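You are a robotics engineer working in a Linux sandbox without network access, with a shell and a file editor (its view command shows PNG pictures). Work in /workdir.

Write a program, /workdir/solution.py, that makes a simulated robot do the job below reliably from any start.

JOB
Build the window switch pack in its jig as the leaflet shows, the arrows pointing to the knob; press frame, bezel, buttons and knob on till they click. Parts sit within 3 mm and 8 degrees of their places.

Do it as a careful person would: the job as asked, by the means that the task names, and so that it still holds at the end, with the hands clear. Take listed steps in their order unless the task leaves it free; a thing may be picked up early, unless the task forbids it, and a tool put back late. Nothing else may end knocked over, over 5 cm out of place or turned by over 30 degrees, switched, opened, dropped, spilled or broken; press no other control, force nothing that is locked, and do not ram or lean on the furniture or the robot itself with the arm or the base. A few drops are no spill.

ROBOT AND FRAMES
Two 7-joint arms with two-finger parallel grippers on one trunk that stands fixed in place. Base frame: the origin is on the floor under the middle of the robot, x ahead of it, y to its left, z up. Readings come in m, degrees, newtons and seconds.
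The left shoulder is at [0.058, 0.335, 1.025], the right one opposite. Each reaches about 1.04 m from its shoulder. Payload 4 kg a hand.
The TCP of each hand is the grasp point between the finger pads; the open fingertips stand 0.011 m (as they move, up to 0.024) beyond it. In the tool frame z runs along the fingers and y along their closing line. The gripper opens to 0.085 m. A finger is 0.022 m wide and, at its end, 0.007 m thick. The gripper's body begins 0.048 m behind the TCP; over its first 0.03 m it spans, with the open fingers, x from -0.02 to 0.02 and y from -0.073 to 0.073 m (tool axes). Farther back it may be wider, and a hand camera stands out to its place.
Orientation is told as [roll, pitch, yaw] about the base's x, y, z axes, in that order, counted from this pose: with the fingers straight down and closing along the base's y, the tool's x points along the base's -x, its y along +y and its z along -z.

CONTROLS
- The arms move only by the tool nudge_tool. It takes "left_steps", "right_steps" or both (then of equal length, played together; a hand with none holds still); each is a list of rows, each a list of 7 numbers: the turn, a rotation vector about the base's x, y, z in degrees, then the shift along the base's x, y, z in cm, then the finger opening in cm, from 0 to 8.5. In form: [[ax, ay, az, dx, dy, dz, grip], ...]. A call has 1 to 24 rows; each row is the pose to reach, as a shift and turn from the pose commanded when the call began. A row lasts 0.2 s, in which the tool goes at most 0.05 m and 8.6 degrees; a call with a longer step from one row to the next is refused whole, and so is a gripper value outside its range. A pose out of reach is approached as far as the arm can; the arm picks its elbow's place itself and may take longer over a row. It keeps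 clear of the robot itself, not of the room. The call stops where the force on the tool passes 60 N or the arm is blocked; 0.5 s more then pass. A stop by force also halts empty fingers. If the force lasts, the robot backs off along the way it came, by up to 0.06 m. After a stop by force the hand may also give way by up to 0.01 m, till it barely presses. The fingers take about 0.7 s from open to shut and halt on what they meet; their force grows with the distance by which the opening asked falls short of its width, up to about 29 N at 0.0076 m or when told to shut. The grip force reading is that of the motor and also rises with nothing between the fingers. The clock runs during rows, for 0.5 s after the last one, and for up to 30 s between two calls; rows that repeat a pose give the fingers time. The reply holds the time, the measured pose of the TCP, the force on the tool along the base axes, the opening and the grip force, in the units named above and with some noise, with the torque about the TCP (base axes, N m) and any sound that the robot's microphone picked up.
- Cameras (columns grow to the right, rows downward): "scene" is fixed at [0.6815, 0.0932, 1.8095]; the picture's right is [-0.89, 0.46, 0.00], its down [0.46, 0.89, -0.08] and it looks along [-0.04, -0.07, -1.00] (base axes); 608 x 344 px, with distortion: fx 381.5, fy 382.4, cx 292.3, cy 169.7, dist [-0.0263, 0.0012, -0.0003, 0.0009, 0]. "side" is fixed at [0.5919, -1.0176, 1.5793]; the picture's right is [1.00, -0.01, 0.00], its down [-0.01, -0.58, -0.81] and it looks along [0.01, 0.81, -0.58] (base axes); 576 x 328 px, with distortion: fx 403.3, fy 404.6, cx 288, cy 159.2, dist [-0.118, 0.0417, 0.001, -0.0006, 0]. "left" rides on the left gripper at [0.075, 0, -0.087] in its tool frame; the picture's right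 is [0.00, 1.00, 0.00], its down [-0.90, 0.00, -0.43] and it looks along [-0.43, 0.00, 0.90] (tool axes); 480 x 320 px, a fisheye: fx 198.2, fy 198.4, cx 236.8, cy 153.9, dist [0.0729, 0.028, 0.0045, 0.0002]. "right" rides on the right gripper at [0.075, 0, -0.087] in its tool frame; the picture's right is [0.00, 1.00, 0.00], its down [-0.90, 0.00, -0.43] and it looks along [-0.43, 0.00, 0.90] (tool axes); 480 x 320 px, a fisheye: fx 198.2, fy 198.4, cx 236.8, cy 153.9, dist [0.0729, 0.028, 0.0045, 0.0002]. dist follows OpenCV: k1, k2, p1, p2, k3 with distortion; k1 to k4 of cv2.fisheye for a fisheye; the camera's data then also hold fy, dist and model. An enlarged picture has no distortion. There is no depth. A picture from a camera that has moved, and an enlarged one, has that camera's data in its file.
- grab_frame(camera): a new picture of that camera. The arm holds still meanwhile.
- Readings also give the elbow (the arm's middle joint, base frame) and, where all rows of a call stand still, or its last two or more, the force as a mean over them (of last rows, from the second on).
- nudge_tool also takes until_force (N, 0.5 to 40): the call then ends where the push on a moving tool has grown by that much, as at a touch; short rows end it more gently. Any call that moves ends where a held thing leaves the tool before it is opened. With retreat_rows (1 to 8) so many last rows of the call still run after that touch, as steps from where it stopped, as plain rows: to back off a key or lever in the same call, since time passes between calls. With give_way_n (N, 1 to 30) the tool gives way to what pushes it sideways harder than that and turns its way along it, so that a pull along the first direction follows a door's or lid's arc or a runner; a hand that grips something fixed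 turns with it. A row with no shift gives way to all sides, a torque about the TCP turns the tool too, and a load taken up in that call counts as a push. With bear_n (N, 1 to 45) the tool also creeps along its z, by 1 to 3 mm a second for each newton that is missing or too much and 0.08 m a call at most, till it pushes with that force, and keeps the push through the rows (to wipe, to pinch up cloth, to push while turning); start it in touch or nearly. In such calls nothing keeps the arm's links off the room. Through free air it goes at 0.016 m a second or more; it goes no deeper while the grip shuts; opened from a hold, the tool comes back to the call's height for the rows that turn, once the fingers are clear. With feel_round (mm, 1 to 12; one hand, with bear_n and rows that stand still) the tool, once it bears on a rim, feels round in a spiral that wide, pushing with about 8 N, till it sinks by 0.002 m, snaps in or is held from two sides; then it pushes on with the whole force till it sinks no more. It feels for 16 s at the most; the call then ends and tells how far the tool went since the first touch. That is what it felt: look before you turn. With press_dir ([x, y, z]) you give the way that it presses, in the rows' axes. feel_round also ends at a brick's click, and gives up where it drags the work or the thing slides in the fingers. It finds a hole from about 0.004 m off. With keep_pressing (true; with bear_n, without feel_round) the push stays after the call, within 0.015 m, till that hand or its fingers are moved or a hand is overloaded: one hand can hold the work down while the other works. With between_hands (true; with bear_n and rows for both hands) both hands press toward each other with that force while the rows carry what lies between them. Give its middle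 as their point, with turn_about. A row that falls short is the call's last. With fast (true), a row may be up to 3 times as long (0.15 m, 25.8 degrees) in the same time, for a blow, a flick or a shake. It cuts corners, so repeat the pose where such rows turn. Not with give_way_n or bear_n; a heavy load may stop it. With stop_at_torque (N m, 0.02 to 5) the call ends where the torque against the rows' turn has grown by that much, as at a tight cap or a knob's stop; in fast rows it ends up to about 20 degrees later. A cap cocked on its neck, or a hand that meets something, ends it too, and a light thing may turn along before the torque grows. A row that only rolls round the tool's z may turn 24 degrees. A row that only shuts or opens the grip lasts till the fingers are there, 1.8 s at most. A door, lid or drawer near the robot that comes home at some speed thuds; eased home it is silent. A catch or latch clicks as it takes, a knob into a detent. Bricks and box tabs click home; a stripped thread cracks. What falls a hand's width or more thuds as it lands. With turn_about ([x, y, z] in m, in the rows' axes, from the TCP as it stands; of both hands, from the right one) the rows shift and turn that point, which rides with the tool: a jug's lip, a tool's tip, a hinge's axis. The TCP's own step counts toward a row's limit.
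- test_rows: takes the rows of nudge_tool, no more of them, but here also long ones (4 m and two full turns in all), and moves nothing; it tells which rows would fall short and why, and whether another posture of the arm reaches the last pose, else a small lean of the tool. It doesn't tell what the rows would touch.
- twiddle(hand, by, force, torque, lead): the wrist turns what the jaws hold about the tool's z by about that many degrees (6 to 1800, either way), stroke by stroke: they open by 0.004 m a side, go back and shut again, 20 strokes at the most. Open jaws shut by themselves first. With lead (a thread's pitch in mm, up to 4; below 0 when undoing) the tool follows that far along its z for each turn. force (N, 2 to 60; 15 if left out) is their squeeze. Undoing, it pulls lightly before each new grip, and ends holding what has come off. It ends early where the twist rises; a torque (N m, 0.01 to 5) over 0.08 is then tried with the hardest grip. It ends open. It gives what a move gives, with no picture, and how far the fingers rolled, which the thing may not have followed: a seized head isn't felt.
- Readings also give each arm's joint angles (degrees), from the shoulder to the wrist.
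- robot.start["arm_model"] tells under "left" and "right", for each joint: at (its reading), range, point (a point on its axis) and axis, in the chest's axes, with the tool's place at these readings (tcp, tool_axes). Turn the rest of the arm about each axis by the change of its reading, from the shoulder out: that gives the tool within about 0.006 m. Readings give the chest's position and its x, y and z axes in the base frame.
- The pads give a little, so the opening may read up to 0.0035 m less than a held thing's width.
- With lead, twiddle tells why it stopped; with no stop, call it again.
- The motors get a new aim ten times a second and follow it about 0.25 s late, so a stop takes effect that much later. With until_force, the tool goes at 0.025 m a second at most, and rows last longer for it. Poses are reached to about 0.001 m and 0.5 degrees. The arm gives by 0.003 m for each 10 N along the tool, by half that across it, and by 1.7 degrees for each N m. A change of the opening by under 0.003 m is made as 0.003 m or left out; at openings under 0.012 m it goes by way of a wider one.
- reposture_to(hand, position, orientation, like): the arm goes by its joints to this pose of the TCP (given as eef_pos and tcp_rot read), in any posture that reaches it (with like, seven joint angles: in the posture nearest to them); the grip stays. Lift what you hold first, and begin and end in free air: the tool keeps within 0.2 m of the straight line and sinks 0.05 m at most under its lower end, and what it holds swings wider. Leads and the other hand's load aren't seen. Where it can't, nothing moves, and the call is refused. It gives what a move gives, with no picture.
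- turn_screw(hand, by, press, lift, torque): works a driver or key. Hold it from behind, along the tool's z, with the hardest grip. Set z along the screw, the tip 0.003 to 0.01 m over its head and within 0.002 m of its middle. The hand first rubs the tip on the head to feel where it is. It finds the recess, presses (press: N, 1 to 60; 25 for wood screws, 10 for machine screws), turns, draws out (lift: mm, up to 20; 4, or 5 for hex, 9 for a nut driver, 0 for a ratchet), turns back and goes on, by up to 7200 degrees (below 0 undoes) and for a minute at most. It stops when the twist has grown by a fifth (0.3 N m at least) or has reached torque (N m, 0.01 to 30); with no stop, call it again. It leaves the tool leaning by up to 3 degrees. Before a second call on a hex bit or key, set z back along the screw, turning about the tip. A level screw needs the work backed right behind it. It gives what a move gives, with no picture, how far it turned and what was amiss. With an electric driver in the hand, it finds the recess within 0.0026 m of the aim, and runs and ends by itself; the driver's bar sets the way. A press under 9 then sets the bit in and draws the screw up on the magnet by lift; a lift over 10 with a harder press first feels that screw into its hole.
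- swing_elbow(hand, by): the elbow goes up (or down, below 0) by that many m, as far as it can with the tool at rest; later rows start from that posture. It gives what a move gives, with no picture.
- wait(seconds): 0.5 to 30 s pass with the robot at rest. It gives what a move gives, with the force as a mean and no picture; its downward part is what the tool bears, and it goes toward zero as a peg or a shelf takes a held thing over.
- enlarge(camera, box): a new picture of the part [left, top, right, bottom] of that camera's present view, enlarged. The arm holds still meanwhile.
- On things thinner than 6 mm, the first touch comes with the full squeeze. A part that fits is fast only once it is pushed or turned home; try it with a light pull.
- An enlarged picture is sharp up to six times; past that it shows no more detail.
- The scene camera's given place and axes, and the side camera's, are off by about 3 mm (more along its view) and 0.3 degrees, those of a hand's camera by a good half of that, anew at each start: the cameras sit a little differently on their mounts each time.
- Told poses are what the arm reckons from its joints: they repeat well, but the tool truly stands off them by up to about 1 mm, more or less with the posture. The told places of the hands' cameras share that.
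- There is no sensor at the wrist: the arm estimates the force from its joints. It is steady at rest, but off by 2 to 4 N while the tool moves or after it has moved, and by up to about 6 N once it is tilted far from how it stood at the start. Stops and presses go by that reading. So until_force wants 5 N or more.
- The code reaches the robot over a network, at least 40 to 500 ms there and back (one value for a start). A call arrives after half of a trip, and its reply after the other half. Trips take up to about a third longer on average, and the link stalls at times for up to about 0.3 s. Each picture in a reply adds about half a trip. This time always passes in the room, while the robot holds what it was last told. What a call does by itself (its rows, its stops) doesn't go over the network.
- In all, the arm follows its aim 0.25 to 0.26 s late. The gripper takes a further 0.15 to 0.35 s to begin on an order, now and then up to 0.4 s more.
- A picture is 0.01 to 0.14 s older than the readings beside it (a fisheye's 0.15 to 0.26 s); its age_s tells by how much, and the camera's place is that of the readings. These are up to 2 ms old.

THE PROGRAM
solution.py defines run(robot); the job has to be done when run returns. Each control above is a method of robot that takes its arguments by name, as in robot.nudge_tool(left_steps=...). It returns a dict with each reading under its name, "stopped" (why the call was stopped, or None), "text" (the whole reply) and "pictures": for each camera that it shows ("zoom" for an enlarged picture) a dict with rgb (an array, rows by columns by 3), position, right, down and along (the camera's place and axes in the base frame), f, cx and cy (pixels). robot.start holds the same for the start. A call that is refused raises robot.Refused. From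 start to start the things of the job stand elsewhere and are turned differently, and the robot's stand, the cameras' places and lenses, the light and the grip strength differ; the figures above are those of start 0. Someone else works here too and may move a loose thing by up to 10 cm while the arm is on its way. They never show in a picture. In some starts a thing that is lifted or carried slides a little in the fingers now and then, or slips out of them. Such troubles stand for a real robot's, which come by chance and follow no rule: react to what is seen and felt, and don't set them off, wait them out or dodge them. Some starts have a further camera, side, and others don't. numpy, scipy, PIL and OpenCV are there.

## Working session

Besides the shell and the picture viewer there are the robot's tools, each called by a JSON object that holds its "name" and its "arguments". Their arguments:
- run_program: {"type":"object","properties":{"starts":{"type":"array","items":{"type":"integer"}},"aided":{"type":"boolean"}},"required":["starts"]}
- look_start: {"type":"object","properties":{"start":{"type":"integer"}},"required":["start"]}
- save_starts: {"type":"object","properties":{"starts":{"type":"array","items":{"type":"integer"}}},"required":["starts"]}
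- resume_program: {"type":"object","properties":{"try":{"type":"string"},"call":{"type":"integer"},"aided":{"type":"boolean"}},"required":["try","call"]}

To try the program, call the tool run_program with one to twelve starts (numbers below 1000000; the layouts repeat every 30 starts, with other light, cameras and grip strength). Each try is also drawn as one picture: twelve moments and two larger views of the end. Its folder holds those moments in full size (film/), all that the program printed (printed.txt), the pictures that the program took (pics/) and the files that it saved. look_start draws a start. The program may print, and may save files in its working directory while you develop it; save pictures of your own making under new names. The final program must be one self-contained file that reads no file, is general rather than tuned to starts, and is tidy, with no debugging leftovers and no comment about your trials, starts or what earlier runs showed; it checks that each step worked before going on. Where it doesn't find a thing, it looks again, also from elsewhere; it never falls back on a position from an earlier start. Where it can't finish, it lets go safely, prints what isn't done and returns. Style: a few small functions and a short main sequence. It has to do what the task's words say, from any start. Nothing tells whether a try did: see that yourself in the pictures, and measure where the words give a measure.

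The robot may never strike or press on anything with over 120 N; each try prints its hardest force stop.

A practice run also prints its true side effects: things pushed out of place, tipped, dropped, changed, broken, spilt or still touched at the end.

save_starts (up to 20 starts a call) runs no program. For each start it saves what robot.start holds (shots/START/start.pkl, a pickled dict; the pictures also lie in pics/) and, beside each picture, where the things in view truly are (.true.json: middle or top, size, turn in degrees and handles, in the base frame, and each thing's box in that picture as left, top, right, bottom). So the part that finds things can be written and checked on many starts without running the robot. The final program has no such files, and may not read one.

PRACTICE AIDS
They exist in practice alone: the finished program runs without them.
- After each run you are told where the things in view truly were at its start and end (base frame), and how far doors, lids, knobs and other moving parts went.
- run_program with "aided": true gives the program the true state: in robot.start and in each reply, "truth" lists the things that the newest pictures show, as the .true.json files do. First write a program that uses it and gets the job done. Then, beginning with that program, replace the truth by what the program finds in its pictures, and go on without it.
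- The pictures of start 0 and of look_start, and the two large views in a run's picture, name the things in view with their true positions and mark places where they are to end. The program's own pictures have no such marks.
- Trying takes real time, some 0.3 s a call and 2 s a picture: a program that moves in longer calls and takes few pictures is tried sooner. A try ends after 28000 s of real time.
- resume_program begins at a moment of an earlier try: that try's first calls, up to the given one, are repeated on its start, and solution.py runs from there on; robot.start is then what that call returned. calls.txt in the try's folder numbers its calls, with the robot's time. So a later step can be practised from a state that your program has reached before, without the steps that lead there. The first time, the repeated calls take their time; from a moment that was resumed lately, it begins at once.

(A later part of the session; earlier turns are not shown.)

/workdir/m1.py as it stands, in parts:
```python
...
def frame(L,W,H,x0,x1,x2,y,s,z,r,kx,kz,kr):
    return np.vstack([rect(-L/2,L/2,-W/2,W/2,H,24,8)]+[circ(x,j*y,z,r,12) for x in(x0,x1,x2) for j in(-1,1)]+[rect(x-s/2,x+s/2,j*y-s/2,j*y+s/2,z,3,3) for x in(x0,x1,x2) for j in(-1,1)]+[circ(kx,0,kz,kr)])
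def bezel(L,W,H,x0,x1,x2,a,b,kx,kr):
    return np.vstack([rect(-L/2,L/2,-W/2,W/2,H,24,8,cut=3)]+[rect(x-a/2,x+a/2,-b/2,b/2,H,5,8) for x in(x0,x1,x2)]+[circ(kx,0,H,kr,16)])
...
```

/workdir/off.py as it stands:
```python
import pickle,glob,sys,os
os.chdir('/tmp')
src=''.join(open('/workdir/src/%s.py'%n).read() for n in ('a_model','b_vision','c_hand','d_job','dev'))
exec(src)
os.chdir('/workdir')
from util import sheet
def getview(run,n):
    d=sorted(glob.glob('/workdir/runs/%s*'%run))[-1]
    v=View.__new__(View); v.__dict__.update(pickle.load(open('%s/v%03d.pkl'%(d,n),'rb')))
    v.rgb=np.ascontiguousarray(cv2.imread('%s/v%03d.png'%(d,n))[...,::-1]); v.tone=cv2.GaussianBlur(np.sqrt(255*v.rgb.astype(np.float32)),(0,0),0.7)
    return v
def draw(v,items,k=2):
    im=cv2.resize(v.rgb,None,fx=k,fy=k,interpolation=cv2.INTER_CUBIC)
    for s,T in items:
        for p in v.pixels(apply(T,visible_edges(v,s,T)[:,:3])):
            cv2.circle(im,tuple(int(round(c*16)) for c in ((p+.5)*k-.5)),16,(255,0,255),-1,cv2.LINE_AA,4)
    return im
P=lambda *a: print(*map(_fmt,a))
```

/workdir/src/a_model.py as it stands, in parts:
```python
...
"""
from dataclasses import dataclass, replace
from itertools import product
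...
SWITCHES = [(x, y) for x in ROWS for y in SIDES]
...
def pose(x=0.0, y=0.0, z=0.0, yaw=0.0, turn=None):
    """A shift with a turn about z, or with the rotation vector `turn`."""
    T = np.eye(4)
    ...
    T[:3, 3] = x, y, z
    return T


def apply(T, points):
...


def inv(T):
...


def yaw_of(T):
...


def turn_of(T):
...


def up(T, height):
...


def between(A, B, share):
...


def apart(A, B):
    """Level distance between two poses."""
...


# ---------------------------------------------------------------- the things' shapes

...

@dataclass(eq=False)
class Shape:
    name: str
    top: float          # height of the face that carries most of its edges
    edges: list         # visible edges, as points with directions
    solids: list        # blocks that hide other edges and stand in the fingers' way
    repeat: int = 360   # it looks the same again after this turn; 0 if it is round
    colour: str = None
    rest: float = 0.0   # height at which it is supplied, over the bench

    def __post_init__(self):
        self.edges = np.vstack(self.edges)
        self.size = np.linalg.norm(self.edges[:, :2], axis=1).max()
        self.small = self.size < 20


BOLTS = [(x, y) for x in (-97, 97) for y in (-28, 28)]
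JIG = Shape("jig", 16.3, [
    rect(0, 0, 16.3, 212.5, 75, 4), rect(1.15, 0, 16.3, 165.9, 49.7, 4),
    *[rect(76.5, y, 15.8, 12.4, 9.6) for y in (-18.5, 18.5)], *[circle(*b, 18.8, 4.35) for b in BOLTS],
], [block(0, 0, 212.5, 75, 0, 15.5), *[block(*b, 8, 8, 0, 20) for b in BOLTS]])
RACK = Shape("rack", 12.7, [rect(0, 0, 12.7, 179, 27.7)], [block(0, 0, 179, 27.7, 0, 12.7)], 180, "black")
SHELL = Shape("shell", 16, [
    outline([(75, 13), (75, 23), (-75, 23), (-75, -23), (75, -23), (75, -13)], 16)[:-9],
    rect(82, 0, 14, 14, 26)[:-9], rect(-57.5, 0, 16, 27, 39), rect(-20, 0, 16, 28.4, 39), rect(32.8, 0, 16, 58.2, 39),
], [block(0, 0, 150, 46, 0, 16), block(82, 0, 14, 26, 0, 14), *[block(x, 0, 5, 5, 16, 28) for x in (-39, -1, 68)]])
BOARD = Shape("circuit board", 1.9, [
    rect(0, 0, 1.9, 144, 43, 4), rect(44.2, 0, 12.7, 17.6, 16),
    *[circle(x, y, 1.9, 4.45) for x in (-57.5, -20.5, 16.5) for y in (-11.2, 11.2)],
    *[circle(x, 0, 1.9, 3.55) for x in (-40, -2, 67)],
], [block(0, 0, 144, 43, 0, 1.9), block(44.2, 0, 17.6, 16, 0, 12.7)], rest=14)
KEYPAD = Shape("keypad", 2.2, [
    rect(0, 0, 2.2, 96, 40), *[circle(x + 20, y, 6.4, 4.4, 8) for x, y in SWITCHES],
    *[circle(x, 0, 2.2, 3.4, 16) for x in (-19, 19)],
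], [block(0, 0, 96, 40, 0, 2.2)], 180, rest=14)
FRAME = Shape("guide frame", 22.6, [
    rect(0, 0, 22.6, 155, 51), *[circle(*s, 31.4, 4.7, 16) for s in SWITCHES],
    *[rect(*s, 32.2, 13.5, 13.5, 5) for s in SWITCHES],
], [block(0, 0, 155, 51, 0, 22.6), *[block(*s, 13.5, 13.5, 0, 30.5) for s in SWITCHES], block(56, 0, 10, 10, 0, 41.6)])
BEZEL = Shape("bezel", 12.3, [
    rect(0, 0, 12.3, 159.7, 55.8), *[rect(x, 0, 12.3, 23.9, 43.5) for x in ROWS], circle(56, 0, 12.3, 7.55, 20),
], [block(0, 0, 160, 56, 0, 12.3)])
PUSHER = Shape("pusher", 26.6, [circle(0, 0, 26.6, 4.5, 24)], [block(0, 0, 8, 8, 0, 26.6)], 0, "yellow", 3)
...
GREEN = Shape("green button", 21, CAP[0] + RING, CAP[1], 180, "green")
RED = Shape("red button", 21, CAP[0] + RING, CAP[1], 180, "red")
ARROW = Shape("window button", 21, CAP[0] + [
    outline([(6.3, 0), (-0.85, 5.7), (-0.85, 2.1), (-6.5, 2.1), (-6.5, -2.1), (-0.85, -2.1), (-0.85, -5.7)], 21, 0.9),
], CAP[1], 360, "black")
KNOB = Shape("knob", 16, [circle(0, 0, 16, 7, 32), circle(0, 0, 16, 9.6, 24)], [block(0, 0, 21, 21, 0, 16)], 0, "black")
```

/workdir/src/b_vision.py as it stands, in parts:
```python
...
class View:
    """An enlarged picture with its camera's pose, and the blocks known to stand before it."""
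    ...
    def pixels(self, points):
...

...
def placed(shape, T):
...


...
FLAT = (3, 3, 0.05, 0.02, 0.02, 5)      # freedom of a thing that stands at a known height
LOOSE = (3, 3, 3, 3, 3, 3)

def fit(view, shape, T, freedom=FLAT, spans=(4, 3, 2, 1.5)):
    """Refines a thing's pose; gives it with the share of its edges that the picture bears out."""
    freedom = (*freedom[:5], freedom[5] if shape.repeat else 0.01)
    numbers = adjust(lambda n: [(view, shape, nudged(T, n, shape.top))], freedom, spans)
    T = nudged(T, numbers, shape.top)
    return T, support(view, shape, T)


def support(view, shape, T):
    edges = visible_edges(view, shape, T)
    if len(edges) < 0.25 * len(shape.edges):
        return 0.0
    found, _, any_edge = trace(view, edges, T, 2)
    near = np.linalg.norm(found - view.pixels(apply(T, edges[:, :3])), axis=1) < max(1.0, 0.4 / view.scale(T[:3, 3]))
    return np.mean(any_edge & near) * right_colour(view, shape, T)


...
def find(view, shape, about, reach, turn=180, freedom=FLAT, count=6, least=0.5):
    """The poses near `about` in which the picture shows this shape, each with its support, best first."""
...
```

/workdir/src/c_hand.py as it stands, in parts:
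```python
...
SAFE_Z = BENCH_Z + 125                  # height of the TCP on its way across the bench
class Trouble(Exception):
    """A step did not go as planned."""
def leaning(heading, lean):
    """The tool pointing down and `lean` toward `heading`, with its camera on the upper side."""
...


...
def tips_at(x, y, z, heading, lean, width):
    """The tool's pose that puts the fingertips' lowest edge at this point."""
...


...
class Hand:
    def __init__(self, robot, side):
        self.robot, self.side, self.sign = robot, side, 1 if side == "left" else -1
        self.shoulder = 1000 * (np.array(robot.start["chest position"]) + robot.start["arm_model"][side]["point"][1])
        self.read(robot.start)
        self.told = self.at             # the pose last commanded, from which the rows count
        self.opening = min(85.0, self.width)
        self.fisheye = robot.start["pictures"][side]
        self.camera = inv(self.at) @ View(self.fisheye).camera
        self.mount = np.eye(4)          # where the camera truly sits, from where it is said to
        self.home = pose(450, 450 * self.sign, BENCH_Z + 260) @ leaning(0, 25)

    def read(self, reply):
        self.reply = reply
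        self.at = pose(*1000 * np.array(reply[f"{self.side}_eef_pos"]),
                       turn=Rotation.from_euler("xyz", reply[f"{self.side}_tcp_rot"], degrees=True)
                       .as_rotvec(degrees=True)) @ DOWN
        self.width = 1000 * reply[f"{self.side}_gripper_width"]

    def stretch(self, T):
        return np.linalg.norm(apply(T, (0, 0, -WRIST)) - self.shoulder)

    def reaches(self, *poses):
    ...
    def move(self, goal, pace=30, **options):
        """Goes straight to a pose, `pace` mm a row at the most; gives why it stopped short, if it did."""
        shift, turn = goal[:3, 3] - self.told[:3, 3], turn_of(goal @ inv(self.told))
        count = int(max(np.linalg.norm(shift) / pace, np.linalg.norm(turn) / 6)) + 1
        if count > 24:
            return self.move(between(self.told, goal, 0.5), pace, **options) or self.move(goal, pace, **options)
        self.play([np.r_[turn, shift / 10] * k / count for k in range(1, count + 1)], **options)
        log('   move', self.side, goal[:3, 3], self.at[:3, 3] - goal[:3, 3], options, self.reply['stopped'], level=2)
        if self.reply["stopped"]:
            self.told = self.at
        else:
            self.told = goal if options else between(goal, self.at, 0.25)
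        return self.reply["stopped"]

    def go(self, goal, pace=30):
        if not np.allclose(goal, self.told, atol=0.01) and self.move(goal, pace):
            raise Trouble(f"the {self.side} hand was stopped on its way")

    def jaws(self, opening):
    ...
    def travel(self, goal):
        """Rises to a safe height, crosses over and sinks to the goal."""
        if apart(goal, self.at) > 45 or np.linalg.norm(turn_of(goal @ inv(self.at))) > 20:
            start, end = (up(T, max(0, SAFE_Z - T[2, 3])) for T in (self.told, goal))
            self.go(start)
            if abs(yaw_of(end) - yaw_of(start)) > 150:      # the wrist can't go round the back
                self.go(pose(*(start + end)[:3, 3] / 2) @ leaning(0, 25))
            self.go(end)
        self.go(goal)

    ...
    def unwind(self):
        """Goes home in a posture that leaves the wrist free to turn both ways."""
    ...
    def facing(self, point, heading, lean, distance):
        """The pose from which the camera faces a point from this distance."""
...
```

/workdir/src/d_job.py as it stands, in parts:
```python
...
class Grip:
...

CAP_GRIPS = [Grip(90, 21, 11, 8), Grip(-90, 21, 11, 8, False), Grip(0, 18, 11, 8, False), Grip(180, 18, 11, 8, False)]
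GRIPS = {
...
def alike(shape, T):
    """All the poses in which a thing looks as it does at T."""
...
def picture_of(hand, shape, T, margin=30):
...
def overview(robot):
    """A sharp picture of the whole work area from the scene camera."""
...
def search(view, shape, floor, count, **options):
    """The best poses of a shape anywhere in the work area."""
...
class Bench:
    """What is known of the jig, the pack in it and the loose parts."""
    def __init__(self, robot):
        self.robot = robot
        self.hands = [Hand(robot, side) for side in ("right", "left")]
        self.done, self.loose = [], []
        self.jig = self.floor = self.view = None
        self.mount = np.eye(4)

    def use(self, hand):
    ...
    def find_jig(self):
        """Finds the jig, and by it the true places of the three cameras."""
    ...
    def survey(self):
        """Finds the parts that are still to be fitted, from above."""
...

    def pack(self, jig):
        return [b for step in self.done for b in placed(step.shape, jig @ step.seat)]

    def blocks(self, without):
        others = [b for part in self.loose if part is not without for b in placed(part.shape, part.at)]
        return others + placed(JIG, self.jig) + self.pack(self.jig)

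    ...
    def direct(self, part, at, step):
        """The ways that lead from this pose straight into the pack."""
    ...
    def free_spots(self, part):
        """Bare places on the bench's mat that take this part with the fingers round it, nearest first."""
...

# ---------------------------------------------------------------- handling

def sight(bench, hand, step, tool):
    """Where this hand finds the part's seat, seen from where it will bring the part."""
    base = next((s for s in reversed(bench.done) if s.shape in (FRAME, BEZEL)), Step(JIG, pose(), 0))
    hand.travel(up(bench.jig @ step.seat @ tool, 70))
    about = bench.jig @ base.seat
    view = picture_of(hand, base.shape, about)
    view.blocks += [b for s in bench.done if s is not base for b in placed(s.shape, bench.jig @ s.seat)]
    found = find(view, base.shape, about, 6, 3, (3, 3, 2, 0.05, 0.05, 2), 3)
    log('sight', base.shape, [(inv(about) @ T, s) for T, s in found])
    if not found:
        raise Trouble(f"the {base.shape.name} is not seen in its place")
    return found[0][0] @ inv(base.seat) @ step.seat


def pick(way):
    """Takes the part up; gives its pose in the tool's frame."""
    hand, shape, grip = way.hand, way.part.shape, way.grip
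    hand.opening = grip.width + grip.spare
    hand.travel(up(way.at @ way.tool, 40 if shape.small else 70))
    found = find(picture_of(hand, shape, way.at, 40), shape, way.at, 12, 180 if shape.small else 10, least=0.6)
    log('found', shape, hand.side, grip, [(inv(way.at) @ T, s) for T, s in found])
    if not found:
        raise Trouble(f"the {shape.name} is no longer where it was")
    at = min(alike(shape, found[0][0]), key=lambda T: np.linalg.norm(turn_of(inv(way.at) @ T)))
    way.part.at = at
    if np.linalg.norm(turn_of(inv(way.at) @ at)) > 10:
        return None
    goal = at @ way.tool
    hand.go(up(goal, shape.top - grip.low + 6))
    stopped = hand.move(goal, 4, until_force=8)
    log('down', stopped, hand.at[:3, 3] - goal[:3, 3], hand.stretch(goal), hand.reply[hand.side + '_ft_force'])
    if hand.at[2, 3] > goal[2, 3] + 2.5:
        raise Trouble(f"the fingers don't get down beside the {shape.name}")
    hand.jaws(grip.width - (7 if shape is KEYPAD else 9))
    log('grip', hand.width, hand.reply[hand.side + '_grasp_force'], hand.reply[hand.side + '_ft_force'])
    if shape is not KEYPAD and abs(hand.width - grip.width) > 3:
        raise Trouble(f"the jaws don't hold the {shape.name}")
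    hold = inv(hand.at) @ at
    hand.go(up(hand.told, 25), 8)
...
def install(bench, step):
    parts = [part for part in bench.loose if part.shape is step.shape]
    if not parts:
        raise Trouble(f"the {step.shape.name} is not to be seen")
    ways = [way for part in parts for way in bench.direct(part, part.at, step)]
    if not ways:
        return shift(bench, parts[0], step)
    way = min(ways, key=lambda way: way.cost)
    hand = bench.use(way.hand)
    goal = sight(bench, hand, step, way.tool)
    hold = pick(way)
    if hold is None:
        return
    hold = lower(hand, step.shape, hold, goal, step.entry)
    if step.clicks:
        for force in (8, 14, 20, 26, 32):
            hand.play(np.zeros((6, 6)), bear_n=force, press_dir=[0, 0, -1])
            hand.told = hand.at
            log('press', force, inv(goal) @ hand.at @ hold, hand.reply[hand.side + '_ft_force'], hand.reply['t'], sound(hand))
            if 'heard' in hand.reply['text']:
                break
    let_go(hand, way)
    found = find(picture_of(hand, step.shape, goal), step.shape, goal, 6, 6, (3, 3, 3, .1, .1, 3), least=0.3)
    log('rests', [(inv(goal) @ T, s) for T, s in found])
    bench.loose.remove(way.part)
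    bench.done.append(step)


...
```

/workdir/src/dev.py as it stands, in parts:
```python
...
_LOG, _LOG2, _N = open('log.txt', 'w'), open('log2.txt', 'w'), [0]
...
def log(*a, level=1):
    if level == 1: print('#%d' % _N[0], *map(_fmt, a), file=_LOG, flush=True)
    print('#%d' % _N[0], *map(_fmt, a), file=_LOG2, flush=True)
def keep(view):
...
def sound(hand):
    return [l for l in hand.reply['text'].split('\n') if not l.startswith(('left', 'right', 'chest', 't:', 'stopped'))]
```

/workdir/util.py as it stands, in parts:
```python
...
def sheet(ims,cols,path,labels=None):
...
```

View /workdir/my/d.png

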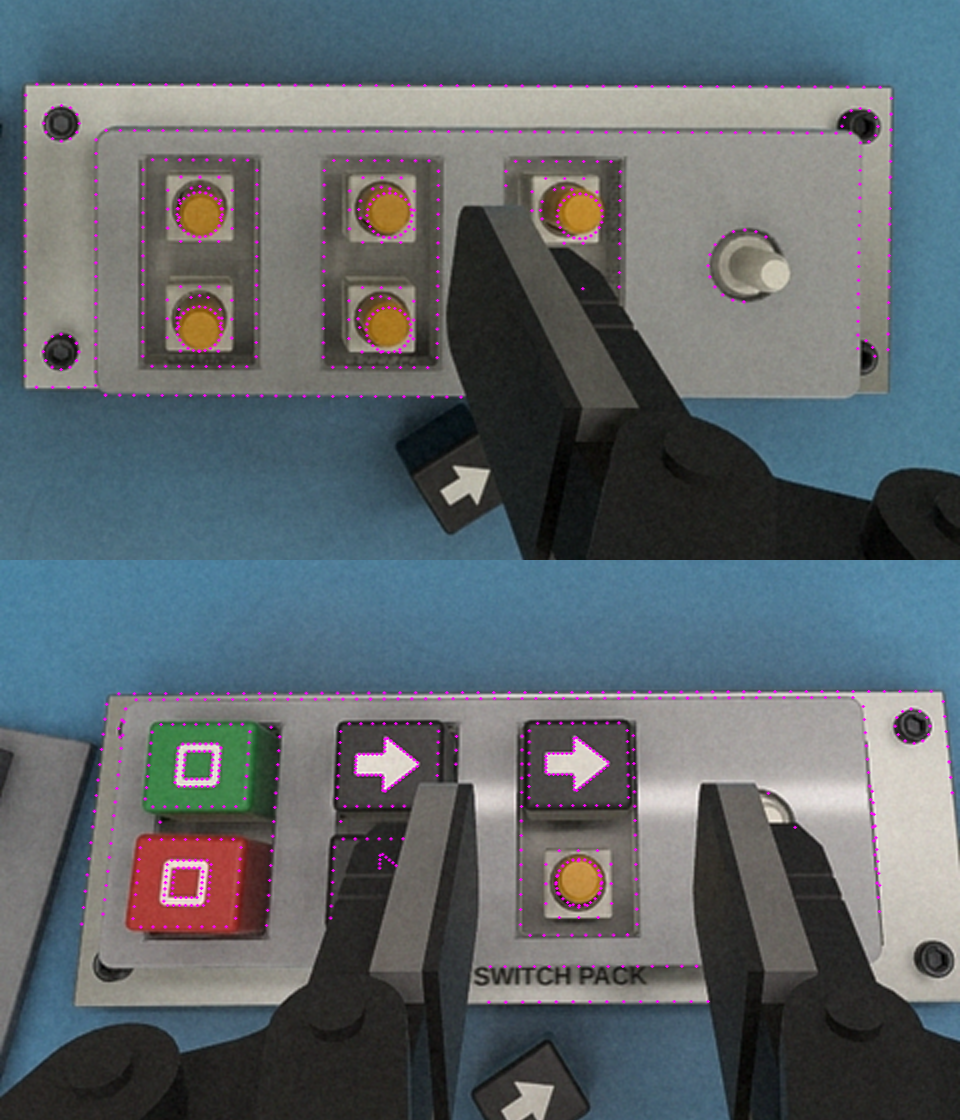

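```bash
cd /workdir && python3 - <<'E'
s=open('/workdir/src/c_hand.py').read()
s=s.replace('''        self.read(robot.start)
''','''        self.clicked = False
        self.read(robot.start)
''')
s=s.replace('''        self.width = 1000 * reply[f"{self.side}_gripper_width"]
''','''        self.width = 1000 * reply[f"{self.side}_gripper_width"]
        self.force = np.array(reply[f"{self.side}_ft_force"])
        self.clicked |= bool(re.search(r"heard:.*(snap|click)", reply.get("text", "")))
        log('heard', self.side, sound(self), level=1 if sound(self) and reply is not self.robot.start else 3)
''')
s=s.replace('''        log('   move', self.side, goal[:3, 3], self.at[:3, 3] - goal[:3, 3], options, self.reply['stopped'], level=2)
        if self.reply["stopped"]:
            self.told = self.at
        else:
            self.told = goal if options else between(goal, self.at, 0.25)
''','''        log('   move', self.side, goal[:3, 3], self.at[:3, 3] - goal[:3, 3], self.width, options, self.reply['stopped'], level=2 if not self.reply['stopped'] or 'as was asked' in self.reply['stopped'] else 1)
        if self.reply["stopped"]:
            got = (self.at[:3, 3] - self.told[:3, 3]) @ shift / max(shift @ shift, 1e-6)
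            self.told = between(self.told, goal, got)
        else:
            self.told = goal
''')
s=s.replace('''        if not np.allclose(goal, self.told, atol=0.01) and self.move(goal, pace):
            raise Trouble(f"the {self.side} hand was stopped on its way")
''','''        """Moves through free air, where the readings help to keep track of the commanded pose."""
        if self.move(goal, pace):
            raise Trouble(f"the {self.side} hand was stopped on its way")
        self.told = between(goal, self.at, 0.2)
''')
s=s.replace('''            start, end = (up(T, max(0, SAFE_Z - T[2, 3])) for T in (self.told, goal))
            self.go(start)
            if abs(yaw_of(end) - yaw_of(start)) > 150:      # the wrist can't go round the back
                self.go(pose(*(start + end)[:3, 3] / 2) @ leaning(0, 25))
            self.go(end)
''','''            if self.told[2, 3] < SAFE_Z - 3:
                self.go(up(self.told, SAFE_Z - self.told[2, 3]))
            if abs(yaw_of(goal) - yaw_of(self.at)) > 150:      # the wrist can't go round the back
                self.go(pose(*(goal + self.at)[:2, 3] / 2, SAFE_Z) @ leaning(0, 25))
            if goal[2, 3] < SAFE_Z - 3:
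                self.go(up(goal, SAFE_Z - goal[2, 3]))
''')
s=s.replace("        self.mount = np.eye(4) ","        self.load = None\n        self.mount = np.eye(4) ")
open('/workdir/src/c_hand.py','w').write(s)

s=open('/workdir/src/d_job.py').read()
a=s.index("@dataclass(eq=False)\nclass Step"); b=s.index("@dataclass\nclass Grip")
s=s[:a]+'''@dataclass(eq=False)
class Step:
    shape: Shape
    seat: np.ndarray    # the part's place in the jig's frame
    entry: float        # height over its seat at which it begins to engage
    engaged: float      # height over its seat from which it can be let go
    clicks: bool = False


def seat(x, y, z):
    """From the shell's underside, which lies a little off the jig's middle, to the jig's frame."""
    return pose(x - 5, y, z + 10)


STEPS = [
    Step(SHELL, seat(0, 0, 0), 7, 3),
    Step(BOARD, seat(1, 0, 16), 12, 7.5),
    Step(KEYPAD, seat(-20, 0, 18), 10, 7),
    Step(FRAME, seat(0, 0, 10.5), 20, 4.5, True),
    *[Step(PUSHER, seat(x, y, 24.4), 18.5, 10) for x, y in SWITCHES],
    Step(BEZEL, seat(0, 0, 29.5), 23, 4.5, True),
    *[Step(shape, seat(x, y, 34), 17, 4.5, True) for shape, (x, y) in zip([GREEN, RED] + 4 * [ARROW], SWITCHES)],
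    Step(KNOB, seat(56, 0, 42), 10.5, 5, True),
]


'''+s[b:]
s=s.replace("CAP_GRIPS = [Grip(90, 21, 11, 8), Grip(-90, 21, 11, 8, False), Grip(0, 18, 11, 8, False), Grip(180, 18, 11, 8, False)]",
"CAP_GRIPS = [Grip(90, 22, 11, 7), Grip(-90, 22, 11, 7, False), Grip(0, 19, 11, 7, False), Grip(180, 19, 11, 7, False)]")
s=s.replace('''    def pack(self, jig):
        return [b for step in self.done for b in placed(step.shape, jig @ step.seat)]

''','''    def pack(self):
        """The jig with the parts fitted so far, as one shape."""
        things = [(JIG, pose())] + [(step.shape, step.seat) for step in self.done]
        return Shape("pack", 30, [shape.edges + (*T[:3, 3], 0, 0, 0) for shape, T in things],
                     [solid + T[:3, 3] for shape, T in things for solid in shape.solids])

''')
s=s.replace("return others + placed(JIG, self.jig) + self.pack(self.jig)","return others + placed(self.pack(), self.jig)")
a=s.index("# ---------------------------------------------------------------- handling")
s=s[:a]+'''# ---------------------------------------------------------------- handling

def sight(bench, hand, blocks=()):
    """The jig's pose as this hand sees it from where it is."""
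    pack = bench.pack()
    view = picture_of(hand, pack, bench.jig, 10)
    view.blocks += blocks
    jig, share = fit(view, pack, bench.jig, (3, 3, 2, 0.05, 0.05, 1), (8, 6, 4, 3, 2, 1.5), 40)
    log('sight', hand.side, inv(bench.jig) @ jig, share)
    if share < 0.5:
        raise Trouble("the pack doesn't look as it should")
    return jig


def pick(way):
    """Looks closely at the part and takes it up; tells whether it lay as the way was planned for."""
    hand, shape, grip = way.hand, way.part.shape, way.grip
    hand.travel(up(way.at @ way.tool, 40 if shape.small else 70))
    found = find(picture_of(hand, shape, way.at, 40), shape, way.at, 12, 180 if shape.small else 10, least=0.6)
    log('found', shape, hand.side, grip, [(inv(way.at) @ T, s) for T, s in found])
    if not found:
        raise Trouble(f"the {shape.name} is no longer where it was")
    at = way.part.at = min(alike(shape, found[0][0]), key=lambda T: angle(way.at, T))
    if angle(way.at, at) > 10:
        return False
    goal = at @ way.tool
    hand.go(up(goal, shape.top - grip.low + 6))
    hand.move(goal, 4, until_force=8)
    log('down', hand.at[:3, 3] - goal[:3, 3], hand.stretch(goal), hand.force)
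    if hand.at[2, 3] > goal[2, 3] + 2.5:
        raise Trouble(f"the fingers don't get down beside the {shape.name}")
    hand.jaws(grip.width - (7 if shape is KEYPAD else 9))
    log('grip', hand.width, hand.reply[hand.side + '_grasp_force'])
    if shape is not KEYPAD and abs(hand.width - grip.width) > 2.5:
        raise Trouble(f"the jaws don't hold the {shape.name}")
    hand.load = inv(hand.at) @ at
    hand.go(up(hand.told, 25), 8)
    return True


def check_load(hand, shape):
    """Measures how the part sits in the fingers now."""
    if shape is KEYPAD:     # it gives in the grip
        shape = replace(shape, edges=shape.edges * (1, hand.width / 40, 1, 1, 1, 1))
    about = hand.at @ hand.load
    found = find(picture_of(hand, shape, about), shape, about, 6, 6, (3, 3, 0.5, 0.3, 0.3, 3) if shape.small else LOOSE)
    log('in hand', [(inv(about) @ T, s) for T, s in found], hand.width, hand.stretch(hand.at))
    if not found:
        raise Trouble(f"the {shape.name} is not seen in the hand")
    hand.load = inv(hand.at) @ found[0][0]


def put(way, goal, entry, engaged):
    """Carries the part over its goal, lowers it till it bears and lets it go."""
    hand, shape = way.hand, way.part.shape
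    for _ in range(4):
        hand.travel(up(goal, entry + 12) @ inv(hand.load))
        check_load(hand, shape)
        hand.go(up(goal, entry + 3) @ inv(hand.load))
        hand.move(up(goal, -12) @ inv(hand.load), 2, until_force=7)
        log('put', inv(goal) @ hand.at @ hand.load, hand.force, bool(hand.reply['stopped']))
        if (hand.at @ hand.load)[2, 3] < goal[2, 3] + engaged:
            return let_go(hand, way.grip.width + way.grip.spare)
    raise Trouble(f"the {shape.name} doesn't go in")


def let_go(hand, opening):
    hand.jaws(opening)
    hand.load = None
    hand.go(up(hand.told, 30), 10)


def shift(bench, part, step):
    """Moves a part that can't go straight into the pack to a free spot from which it can."""
    for spot in bench.free_spots(part):
        if bench.direct(part, spot, step):
            for way, landing in product(bench.ways(part, part.at), bench.ways(part, spot)):
                if way.hand is landing.hand and way.grip is landing.grip and np.allclose(way.tool, landing.tool, atol=2):
                    log('shift', part.at, spot)
                    bench.use(way.hand).opening = way.grip.width + way.grip.spare
                    if pick(way):
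                        put(way, landing.at, 0, 3)
                        part.at = landing.at
                    return
    raise Trouble(f"there is no way to get at the {part.shape.name}")


def bring(bench, step):
    """Fetches the step's part and sets it on its seat; gives the hand that did it."""
    for _ in range(4):
        parts = [part for part in bench.loose if part.shape is step.shape]
        if not parts:
            raise Trouble(f"the {step.shape.name} is not to be seen")
        ways = [way for part in parts for way in bench.direct(part, part.at, step)]
        if not ways:
            bench.survey()
            for part in [part for part in bench.loose if part.shape is step.shape][:1]:
                shift(bench, part, step)
            continue
        way = min(ways, key=lambda way: way.cost)
        hand = bench.use(way.hand)
        hand.opening = way.grip.width + way.grip.spare
        hand.travel(up(bench.jig @ step.seat @ way.tool, 70))
        goal = sight(bench, hand) @ step.seat
        if pick(way):
            hand.clicked = False
            put(way, goal, step.entry, step.engaged)
            bench.loose.remove(way.part)
            return hand
    raise Trouble(f"the {step.shape.name} can't be fetched")


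def inspect(bench, hand, step):
    """The part's pose if it sits on its seat, else None."""
    shape, about = step.shape, bench.jig @ step.seat
    hand.travel(hand.facing(apply(about, (0, -8, shape.top)), yaw_of(about) + 90, 25, 170 if shape.small else 200))
    goal = sight(bench, hand, placed(shape, about)) @ step.seat
    found = find(picture_of(hand, shape, goal), shape, goal, 5, 6, (3, 3, 3, 0.1, 0.1, 3) if shape.small else LOOSE)
    log('rests', [(inv(goal) @ T, s) for T, s in found])
    for T, _ in found[:1]:
        if apart(T, goal) < 2.2 and abs(T[2, 3] - goal[2, 3]) < 5 and angle(T, goal) < 5:
            return T
    return None


def press(hand, shape, at):
    """Presses on a part with the shut fingertips till it clicks."""
    touch = at @ tips_at(0, 0, shape.top, 90, 25, 0)
    hand.jaws(0)
    hand.travel(up(touch, 15))
    hand.go(up(touch, 3))
    idle, push = hand.force, np.zeros(3)
    while not hand.clicked and push[2] < 36 and hand.at[2, 3] > touch[2, 3] - 7:
        if hand.move(pose(*0.3 * push[:2], -5) @ hand.told, 2.5):
            break
        push = hand.force - idle
        log('press', inv(at) @ hand.at @ inv(touch) @ at, push, level=2)
    log('pressed', inv(at) @ hand.at @ inv(touch) @ at, push, hand.told[:3, 3] - touch[:3, 3])
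    hand.go(up(touch, 15), 8)
    if not hand.clicked:
        raise Trouble(f"the {shape.name} doesn't click")


def recover(bench):
    for hand in bench.hands:
        if apart(hand.at, hand.home) > 10:
            let_go(hand, hand.width + 8)
    bench.survey()


def install(bench, step):
    """Fits one part, starting over after any trouble; tells whether it is in place and fast."""
    hand = bench.hands[1]
    for attempt in range(5):
        log('==', STEPS.index(step), step.shape)
        try:
            if attempt:
                recover(bench)
            at = inspect(bench, hand, step) if attempt else None
            if at is None:
                hand = bring(bench, step)
                at = inspect(bench, hand, step)
            if at is None:
                raise Trouble(f"the {step.shape.name} doesn't sit in its place")
            if step.clicks and not hand.clicked:
                press(hand, step.shape, at)
            bench.done.append(step)
            return True
        except Trouble as trouble:
            log('TROUBLE', trouble)
    return False


def run(robot):
    bench = Bench(robot)
    for hand in bench.hands:
        hand.unwind()
    bench.find_jig()
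    bench.survey()
    for step in STEPS:
        if not install(bench, step):
            print("Not done:", step.shape.name)
            break
    bench.use(None)
    log('END', len(bench.done))
    keep(View(overview(robot)))
'''
open('/workdir/src/d_job.py','w').write(s)

s=open('/workdir/src/a_model.py').read()
s=s.replace("from dataclasses import","import re\nfrom dataclasses import")
s=s.replace('''# ---------------------------------------------------------------- the things' shapes''','''def angle(A, B):
    return np.linalg.norm(turn_of(B @ inv(A)))


# ---------------------------------------------------------------- the things' shapes''')
open('/workdir/src/a_model.py','w').write(s)

s=open('/workdir/src/b_vision.py').read()
s=s.replace("def fit(view, shape, T, freedom=FLAT, spans=(4, 3, 2, 1.5)):","def fit(view, shape, T, freedom=FLAT, spans=(4, 3, 2, 1.5), enough=None):")
s=s.replace("    return T, support(view, shape, T)","    return T, support(view, shape, T, enough)")
s=s.replace("def support(view, shape, T):","def support(view, shape, T, enough=None):")
s=s.replace("if len(edges) < 0.25 * len(shape.edges):","if len(edges) < (enough or 0.25 * len(shape.edges)):")
open('/workdir/src/b_vision.py','w').write(s)
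s=open('/workdir/src/dev.py').read()
s=s.replace("    print('#%d' % _N[0], *map(_fmt, a), file=_LOG2","    if level <= 2: print('#%d' % _N[0], *map(_fmt, a), file=_LOG2")
s=s.replace("hand.reply['text']","hand.reply.get('text', '')").replace("if not l.startswith","if l and not l.startswith")
open('/workdir/src/dev.py','w').write(s)
E
sed -i 's/np.linalg.norm(turn_of(goal @ inv(self.at))) > 20/angle(goal, self.at) > 20/' src/c_hand.py
cat > sum.py <<'E'
import sys,glob,re,os
lo,hi=int(sys.argv[1]),int(sys.argv[-1])
for d in sorted(glob.glob('/workdir/runs/*')):
    n=int(os.path.basename(d).split('_')[0])
    if lo<=n<=hi and os.path.exists(d+'/log.txt'):
        L=open(d+'/log.txt').read().split('\n'); step=''
        print('##',os.path.basename(d),[l for l in L if ' END' in l],'snaps',sum('snap' in l for l in L))
        for l in L:
            if ' == ' in l: step=l.split()[2]
            if 'TROUBLE' in l or ' move ' in l or ('heard' in l and 'snap' not in l) or ' !' in l: print('   ',step,l[:230])
E
sh build.sh
```

```text
(no output)
```

{"name": "run_program", "arguments": {"starts": [0,1,2,3]}}

```text
start 0: the program ran to its end; ended at 927 s after 710 calls; force stops 0; side effects: none; picture: runs/016_start0/film.png
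truly, at the start (base frame, m): black base shell middle [0.816, 0.245, 0.734], turned -87.0 degrees; green circuit board middle [0.735, 0.226, 0.74], turned -100.0 degrees; grey keypad middle [0.656, 0.241, 0.737], turned -100.0 degrees; yellow pusher middle [0.577, 0.352, 0.736], turned -95.0 degrees; yellow pusher middle [0.574, 0.322, 0.736], turned -95.0 degrees; yellow pusher middle [0.572, 0.292, 0.736], turned -95.0 degrees; yellow pusher middle [0.569, 0.262, 0.736], turned -95.0 degrees; yellow pusher middle [0.567, 0.232, 0.736], turned -95.0 degrees; yellow pusher middle [0.565, 0.202, 0.736], turned -95.0 degrees; white guide frame middle [0.69, -0.187, 0.741], turned -109.0 degrees; silver bezel middle [0.792, -0.182, 0.726], turned -94.0 degrees; red lock button middle [0.536, -0.108, 0.73], turned -55.0 degrees; green unlock button middle [0.529, -0.181, 0.73], turned -93.0 degrees; black window button middle [0.657, 0.038, 0.73], turned -57.0 degrees; black window button middle [0.568, 0.092, 0.73], turned -48.0 degrees; black window button middle [0.591, -0.021, 0.73], turned -115.0 degrees
truly, at the end (base frame, m): black base shell middle [0.715, 0.038, 0.744], turned -90.0 degrees; green circuit board middle [0.715, 0.044, 0.752], turned -90.0 degrees; grey keypad middle [0.715, 0.065, 0.751], turned -90.0 degrees; white guide frame middle [0.715, 0.045, 0.761], turned -90.0 degrees; silver bezel middle [0.715, 0.045, 0.766], turned -90.0 degrees; red lock button middle [0.704, 0.103, 0.774], turned -90.0 degrees; green unlock button middle [0.727, 0.103, 0.774], turned -90.0 degrees; black window button middle [0.704, 0.027, 0.774], turned -90.0 degrees; black window button middle [0.727, 0.027, 0.774], turned -90.0 degrees; black window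 button middle [0.704, 0.065, 0.774], turned -90.0 degrees; black window button middle [0.727, 0.065, 0.774], turned -90.0 degrees; round mirror knob middle [0.682, -0.087, 0.731], turned -170.0 degrees; red plug middle [0.555, -0.372, 0.726], turned 0.0 degrees; red test lead middle [0.578, -0.489, 0.722]; red plug middle [0.601, -0.372, 0.726], turned 0.0 degrees; pusher holder middle [0.57, 0.277, 0.726], turned -94.0 degrees
Not done: knob

start 1: the program ran to its end; ended at 755 s after 502 calls; force stops 0; side effects: none; picture: runs/016_start1/film.png
truly, at the start (base frame, m): black base shell middle [0.86, 0.155, 0.734], turned -81.0 degrees; green circuit board middle [0.747, 0.243, 0.74], turned -93.0 degrees; grey keypad middle [0.668, 0.248, 0.737], turned -93.0 degrees; yellow pusher middle [0.563, 0.264, 0.736], turned -89.0 degrees; yellow pusher middle [0.564, 0.234, 0.736], turned -89.0 degrees; yellow pusher middle [0.565, 0.204, 0.736], turned -89.0 degrees; yellow pusher middle [0.566, 0.174, 0.736], turned -89.0 degrees; yellow pusher middle [0.566, 0.144, 0.736], turned -89.0 degrees; yellow pusher middle [0.567, 0.114, 0.736], turned -89.0 degrees; white guide frame middle [0.703, -0.19, 0.741], turned -95.0 degrees; silver bezel middle [0.847, -0.18, 0.726], turned -92.0 degrees; red lock button middle [0.648, -0.073, 0.73], turned -57.0 degrees; green unlock button middle [0.631, -0.143, 0.73], turned -135.0 degrees; black window button middle [0.611, 0.084, 0.73], turned -79.0 degrees; black window button middle [0.691, -0.079, 0.73], turned -91.0 degrees; black window button middle [0.59, -0.036, 0.73], turned -125.0 degrees
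truly, at the end (base frame, m): black base shell middle [0.715, 0.038, 0.744], turned -90.0 degrees; green circuit board middle [0.715, 0.043, 0.752], turned -90.0 degrees; grey keypad middle [0.715, 0.065, 0.751], turned -90.0 degrees; yellow pusher middle [0.727, 0.102, 0.767], turned -86.0 degrees; yellow pusher middle [0.704, 0.103, 0.767], turned -87.0 degrees; yellow pusher middle [0.727, 0.065, 0.767], turned -87.0 degrees; yellow pusher middle [0.704, 0.065, 0.767], turned -87.0 degrees; yellow pusher middle [0.727, 0.027, 0.767], turned -88.0 degrees; yellow pusher middle [0.704, 0.027, 0.767], turned -87.0 degrees; white guide frame middle [0.715, 0.045, 0.761], turned -90.0 degrees; silver bezel middle [0.847, -0.18, 0.726], turned -92.0 degrees; red lock button middle [0.648, -0.073, 0.73], turned -57.0 degrees; green unlock button middle [0.631, -0.143, 0.73], turned -135.0 degrees; black window button middle [0.611, 0.084, 0.73], turned -79.0 degrees; black window button middle [0.691, -0.079, 0.73], turned -91.0 degrees; black window button middle [0.59, -0.036, 0.73], turned -125.0 degrees
Not done: bezel

start 2: the program ran to its end; ended at 1056 s after 639 calls; force stops 0; side effects: none; picture: runs/016_start2/film.png
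truly, at the start (base frame, m): black base shell middle [0.818, 0.255, 0.734], turned -92.0 degrees; green circuit board middle [0.747, 0.303, 0.74], turned -83.0 degrees; grey keypad middle [0.667, 0.294, 0.737], turned -83.0 degrees; yellow pusher middle [0.571, 0.348, 0.736], turned -97.0 degrees; yellow pusher middle [0.567, 0.318, 0.736], turned -97.0 degrees; yellow pusher middle [0.563, 0.289, 0.736], turned -97.0 degrees; yellow pusher middle [0.559, 0.259, 0.736], turned -97.0 degrees; yellow pusher middle [0.556, 0.229, 0.736], turned -97.0 degrees; yellow pusher middle [0.552, 0.199, 0.736], turned -97.0 degrees; white guide frame middle [0.674, -0.198, 0.741], turned -81.0 degrees; silver bezel middle [0.845, -0.171, 0.726], turned -67.0 degrees; red lock button middle [0.65, -0.068, 0.73], turned -58.0 degrees; green unlock button middle [0.609, -0.21, 0.73], turned -74.0 degrees; black window button middle [0.623, 0.146, 0.73], turned -75.0 degrees; black window button middle [0.647, 0.1, 0.73], turned -82.0 degrees; black window button middle [0.657, -0.02, 0.73], turned -123.0 degrees
truly, at the end (base frame, m): black base shell middle [0.715, 0.038, 0.744], turned -90.0 degrees; green circuit board middle [0.715, 0.044, 0.752], turned -90.0 degrees; grey keypad middle [0.715, 0.065, 0.751], turned -90.0 degrees; white guide frame middle [0.715, 0.045, 0.761], turned -90.0 degrees; silver bezel middle [0.715, 0.045, 0.766], turned -90.0 degrees; red lock button middle [0.704, 0.103, 0.774], turned -90.0 degrees; green unlock button middle [0.727, 0.103, 0.774], turned -90.0 degrees; black window button middle [0.727, 0.065, 0.774], turned -90.0 degrees; black window button middle [0.704, 0.065, 0.774], turned -90.0 degrees; black window button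 middle [0.704, 0.027, 0.774], turned -90.0 degrees; black window button middle [0.727, 0.027, 0.774], turned -90.0 degrees; round mirror knob middle [0.715, -0.011, 0.78], turned -76.0 degrees; red plug middle [0.555, -0.372, 0.726], turned 0.0 degrees; red test lead middle [0.578, -0.489, 0.722]; red plug middle [0.601, -0.372, 0.726], turned 0.0 degrees; pusher holder middle [0.561, 0.274, 0.726], turned -97.0 degrees

start 3: the program ran to its end; ended at 840 s after 654 calls; force stops 0; side effects: none; picture: runs/016_start3/film.png
truly, at the start (base frame, m): black base shell middle [0.842, 0.221, 0.734], turned -102.0 degrees; green circuit board middle [0.737, 0.294, 0.74], turned -86.0 degrees; grey keypad middle [0.658, 0.289, 0.737], turned -86.0 degrees; yellow pusher middle [0.542, 0.29, 0.736], turned -78.0 degrees; yellow pusher middle [0.549, 0.26, 0.736], turned -78.0 degrees; yellow pusher middle [0.555, 0.231, 0.736], turned -78.0 degrees; yellow pusher middle [0.561, 0.202, 0.736], turned -78.0 degrees; yellow pusher middle [0.567, 0.172, 0.736], turned -78.0 degrees; yellow pusher middle [0.574, 0.143, 0.736], turned -78.0 degrees; white guide frame middle [0.677, -0.201, 0.741], turned -79.0 degrees; silver bezel middle [0.824, -0.088, 0.726], turned -68.0 degrees; red lock button middle [0.651, -0.083, 0.73], turned -104.0 degrees; green unlock button middle [0.554, -0.206, 0.73], turned -127.0 degrees; black window button middle [0.648, 0.056, 0.73], turned -114.0 degrees; black window button middle [0.564, -0.026, 0.73], turned -77.0 degrees; black window button middle [0.645, 0.113, 0.73], turned -127.0 degrees
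truly, at the end (base frame, m): black base shell middle [0.715, 0.038, 0.744], turned -90.0 degrees; green circuit board middle [0.715, 0.044, 0.752], turned -90.0 degrees; grey keypad middle [0.715, 0.065, 0.751], turned -90.0 degrees; yellow pusher middle [0.727, 0.103, 0.767], turned -76.0 degrees; yellow pusher middle [0.704, 0.103, 0.767], turned -74.0 degrees; yellow pusher middle [0.727, 0.065, 0.767], turned -76.0 degrees; yellow pusher middle [0.704, 0.065, 0.767], turned -76.0 degrees; yellow pusher middle [0.727, 0.027, 0.767], turned -76.0 degrees; yellow pusher middle [0.704, 0.027, 0.767], turned -76.0 degrees; white guide frame middle [0.715, 0.045, 0.761], turned -90.0 degrees; silver bezel middle [0.715, 0.045, 0.766], turned -90.0 degrees; red lock button middle [0.704, 0.103, 0.774], turned -90.0 degrees; green unlock button middle [0.727, 0.103, 0.774], turned -90.0 degrees; black window button middle [0.704, 0.065, 0.774], turned -90.0 degrees; black window button middle [0.727, 0.065, 0.774], turned -90.0 degrees; black window button middle [0.726, 0.027, 0.774], turned -90.0 degrees
```

```bash
cd /workdir; python3 sum.py 16 19
```

```text
## 016_start0 ['#119 END 17'] snaps 8
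    10 #63 heard right [heard: thud]
    10 #63    move right [705.73 -178.28 845.00] [-0.23 -0.22 0.70] 6.00 {} stopped in row 3 (right hand): the held thing left the tool; the commanded pose is now the measured one
    10 #63 TROUBLE the right hand was stopped on its way
    11 #74 TROUBLE the green button is not seen in the hand
    17 #107    move right [710.77 -12.90 845.00] [-37.77 -50.80 -0.30] 12.30 {} stopped in row 8 (right hand): the held thing left the tool; the commanded pose is now the measured one
    17 #107 TROUBLE the right hand was stopped on its way
    17 #110 TROUBLE the knob is not to be seen
    17 #113 TROUBLE the knob is not to be seen
    17 #116 TROUBLE the knob is not to be seen
    17 #119 TROUBLE the knob is not to be seen
## 016_start1 ['#78 END 10'] snaps 1
    10 #62 TROUBLE there is no way to get at the bezel
    10 #66 TROUBLE there is no way to get at the bezel
    10 #70 TROUBLE there is no way to get at the bezel
    10 #74 TROUBLE there is no way to get at the bezel
    10 #78 TROUBLE there is no way to get at the bezel
## 016_start2 ['#104 END 18'] snaps 9
## 016_start3 ['#104 END 18'] snaps 9
```

```bash
cd /workdir
sed -n '/== 11 /,/== 12 /p' runs/016_start0/log.txt | grep -v search | cut -c1-150;  python3 - <<'E'
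exec(open('/workdir/off.py').read())
a=getview('016_start0',74).rgb; b=getview('016_start0',75); c=getview('016_start0',119)
def crop(v,p,r=60,k=4):
    u=v.pixels(np.array(p,float)).astype(int); return cv2.resize(v.rgb[u[1]-r:u[1]+r,u[0]-r:u[0]+r],None,fx=k,fy=k,interpolation=cv2.INTER_CUBIC)
d=getview('016_start1',78)
sheet([a,crop(b,(715,90,770)),crop(c,(682,-87,730)),crop(d,(700,-130,720),240,1)],2,'my/d.png')
E
```

```text
#71 == 11 green button
#72 sight right <0.2 0.8 1.1|-0.1 0.0 -0.0> 0.67
#73 found green button right G90/22 [[<-0.2 0.2 0.0|-0.0 -0.0 -1.5> 1.00]]
#73 down [-0.21 0.14 -0.19] 371.47 [0.20 -2.10 0.00]
#73 grip 21.90 24.10
#74 in hand [] 21.90 694.74
#74 TROUBLE the green button is not seen in the hand
#74 == 11 green button
#76 sight left <-1.1 -0.1 0.6|-0.0 -0.0 0.1> 0.83
#77 rests [[<0.4 -0.0 -0.1|-0.0 -0.0 -1.9> 0.91]]
#77 heard left [heard: snap]
#77 pressed <0.2 0.3 -0.8|0.3 0.0 0.1> [-4.70 0.60 6.70] [-0.81 0.03 -6.99]
#77 == 12 red buttonTraceback (most recent call last):
  File "<stdin>", line 6, in <module>
  File "<stdin>", line 4, in crop
cv2.error: OpenCV(4.12.0) /io/opencv/modules/imgproc/src/resize.cpp:4208: error: (-215:Assertion failed) !ssize.empty() in function 'resize'
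```

View /workdir/my/d.png

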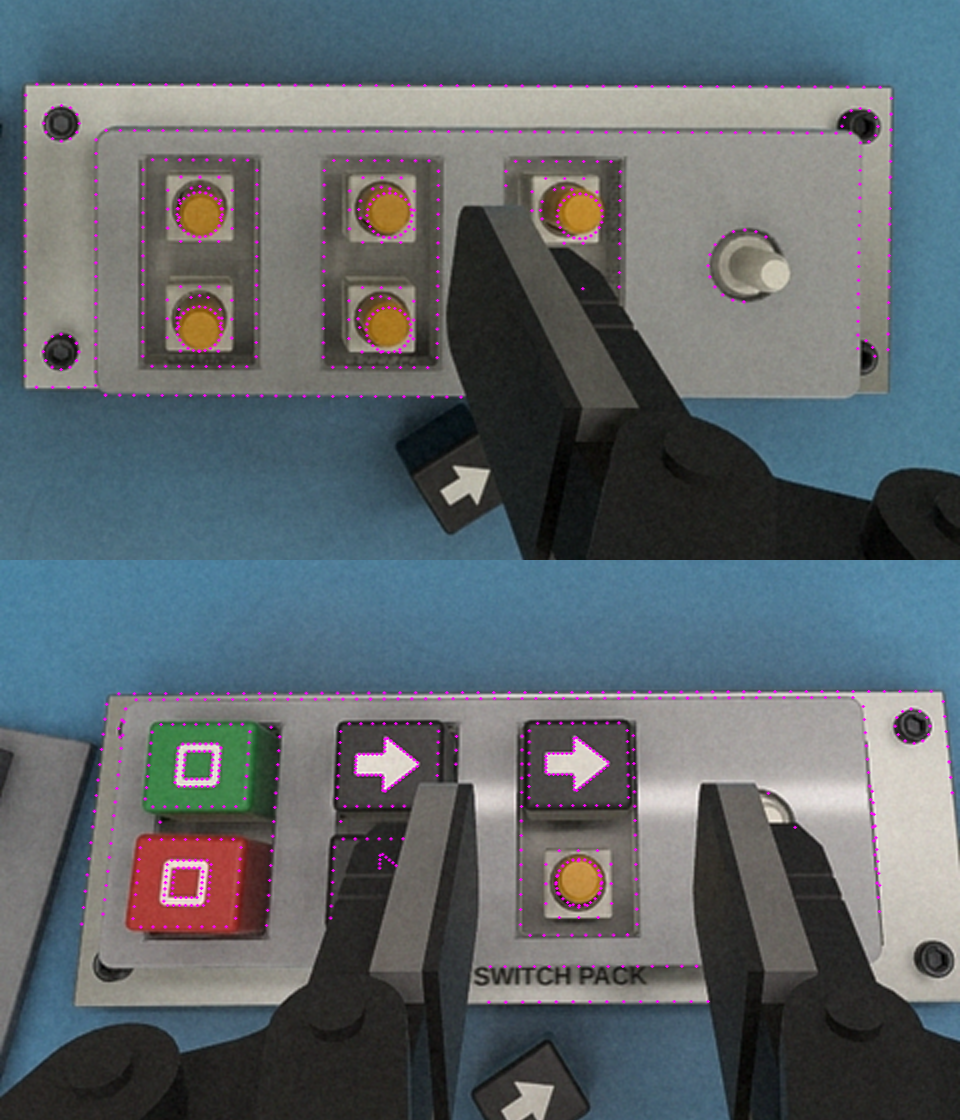

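```bash
cd /workdir && cat >> off.py <<'E'
def crop(v,p,r=60,k=4):
    u=v.pixels(np.array(p,float)); return cv2.warpAffine(v.rgb,np.array([[k,0,k*(r-u[0])],[0,k,k*(r-u[1])]]),(int(2*r*k),)*2,flags=cv2.INTER_CUBIC)
E
python3 - <<'E'
exec(open('/workdir/off.py').read())
a=getview('016_start0',74).rgb; c=getview('016_start0',116); d=getview('016_start1',78); print(c.rgb.shape,d.rgb.shape)
sheet([a,crop(c,(682,-87,730)),crop(d,(700,-130,720),240,1)],3,'my/d.png')
E
grep -E '^#11[3-9]' runs/016_start0/log.txt | cut -c1-150
```

```text
(480, 480, 3) (1299, 1719, 3)
#113 rests []
#113 TROUBLE the knob is not to be seen
#113 == 17 knob
#114 search rack [[<570.5 276.8 719.5|-0.0 -0.0 85.4> 0.99] [<573.2 310.8 719.5|-0.0 -0.0 85.4> 0.73]]
#114 search knob []
#115 sight left <-0.7 -0.1 1.0|-0.0 0.0 0.1> 0.87
#116 rests []
#116 TROUBLE the knob is not to be seen
#116 == 17 knob
#117 search rack [[<570.5 276.8 719.5|-0.0 -0.0 85.4> 0.99] [<573.2 311.2 719.5|-0.0 -0.0 85.4> 0.73]]
#117 search knob []
#118 sight left <-0.7 -0.3 0.9|-0.0 0.0 0.1> 0.88
#119 rests []
#119 TROUBLE the knob is not to be seen
#119 END 17
```

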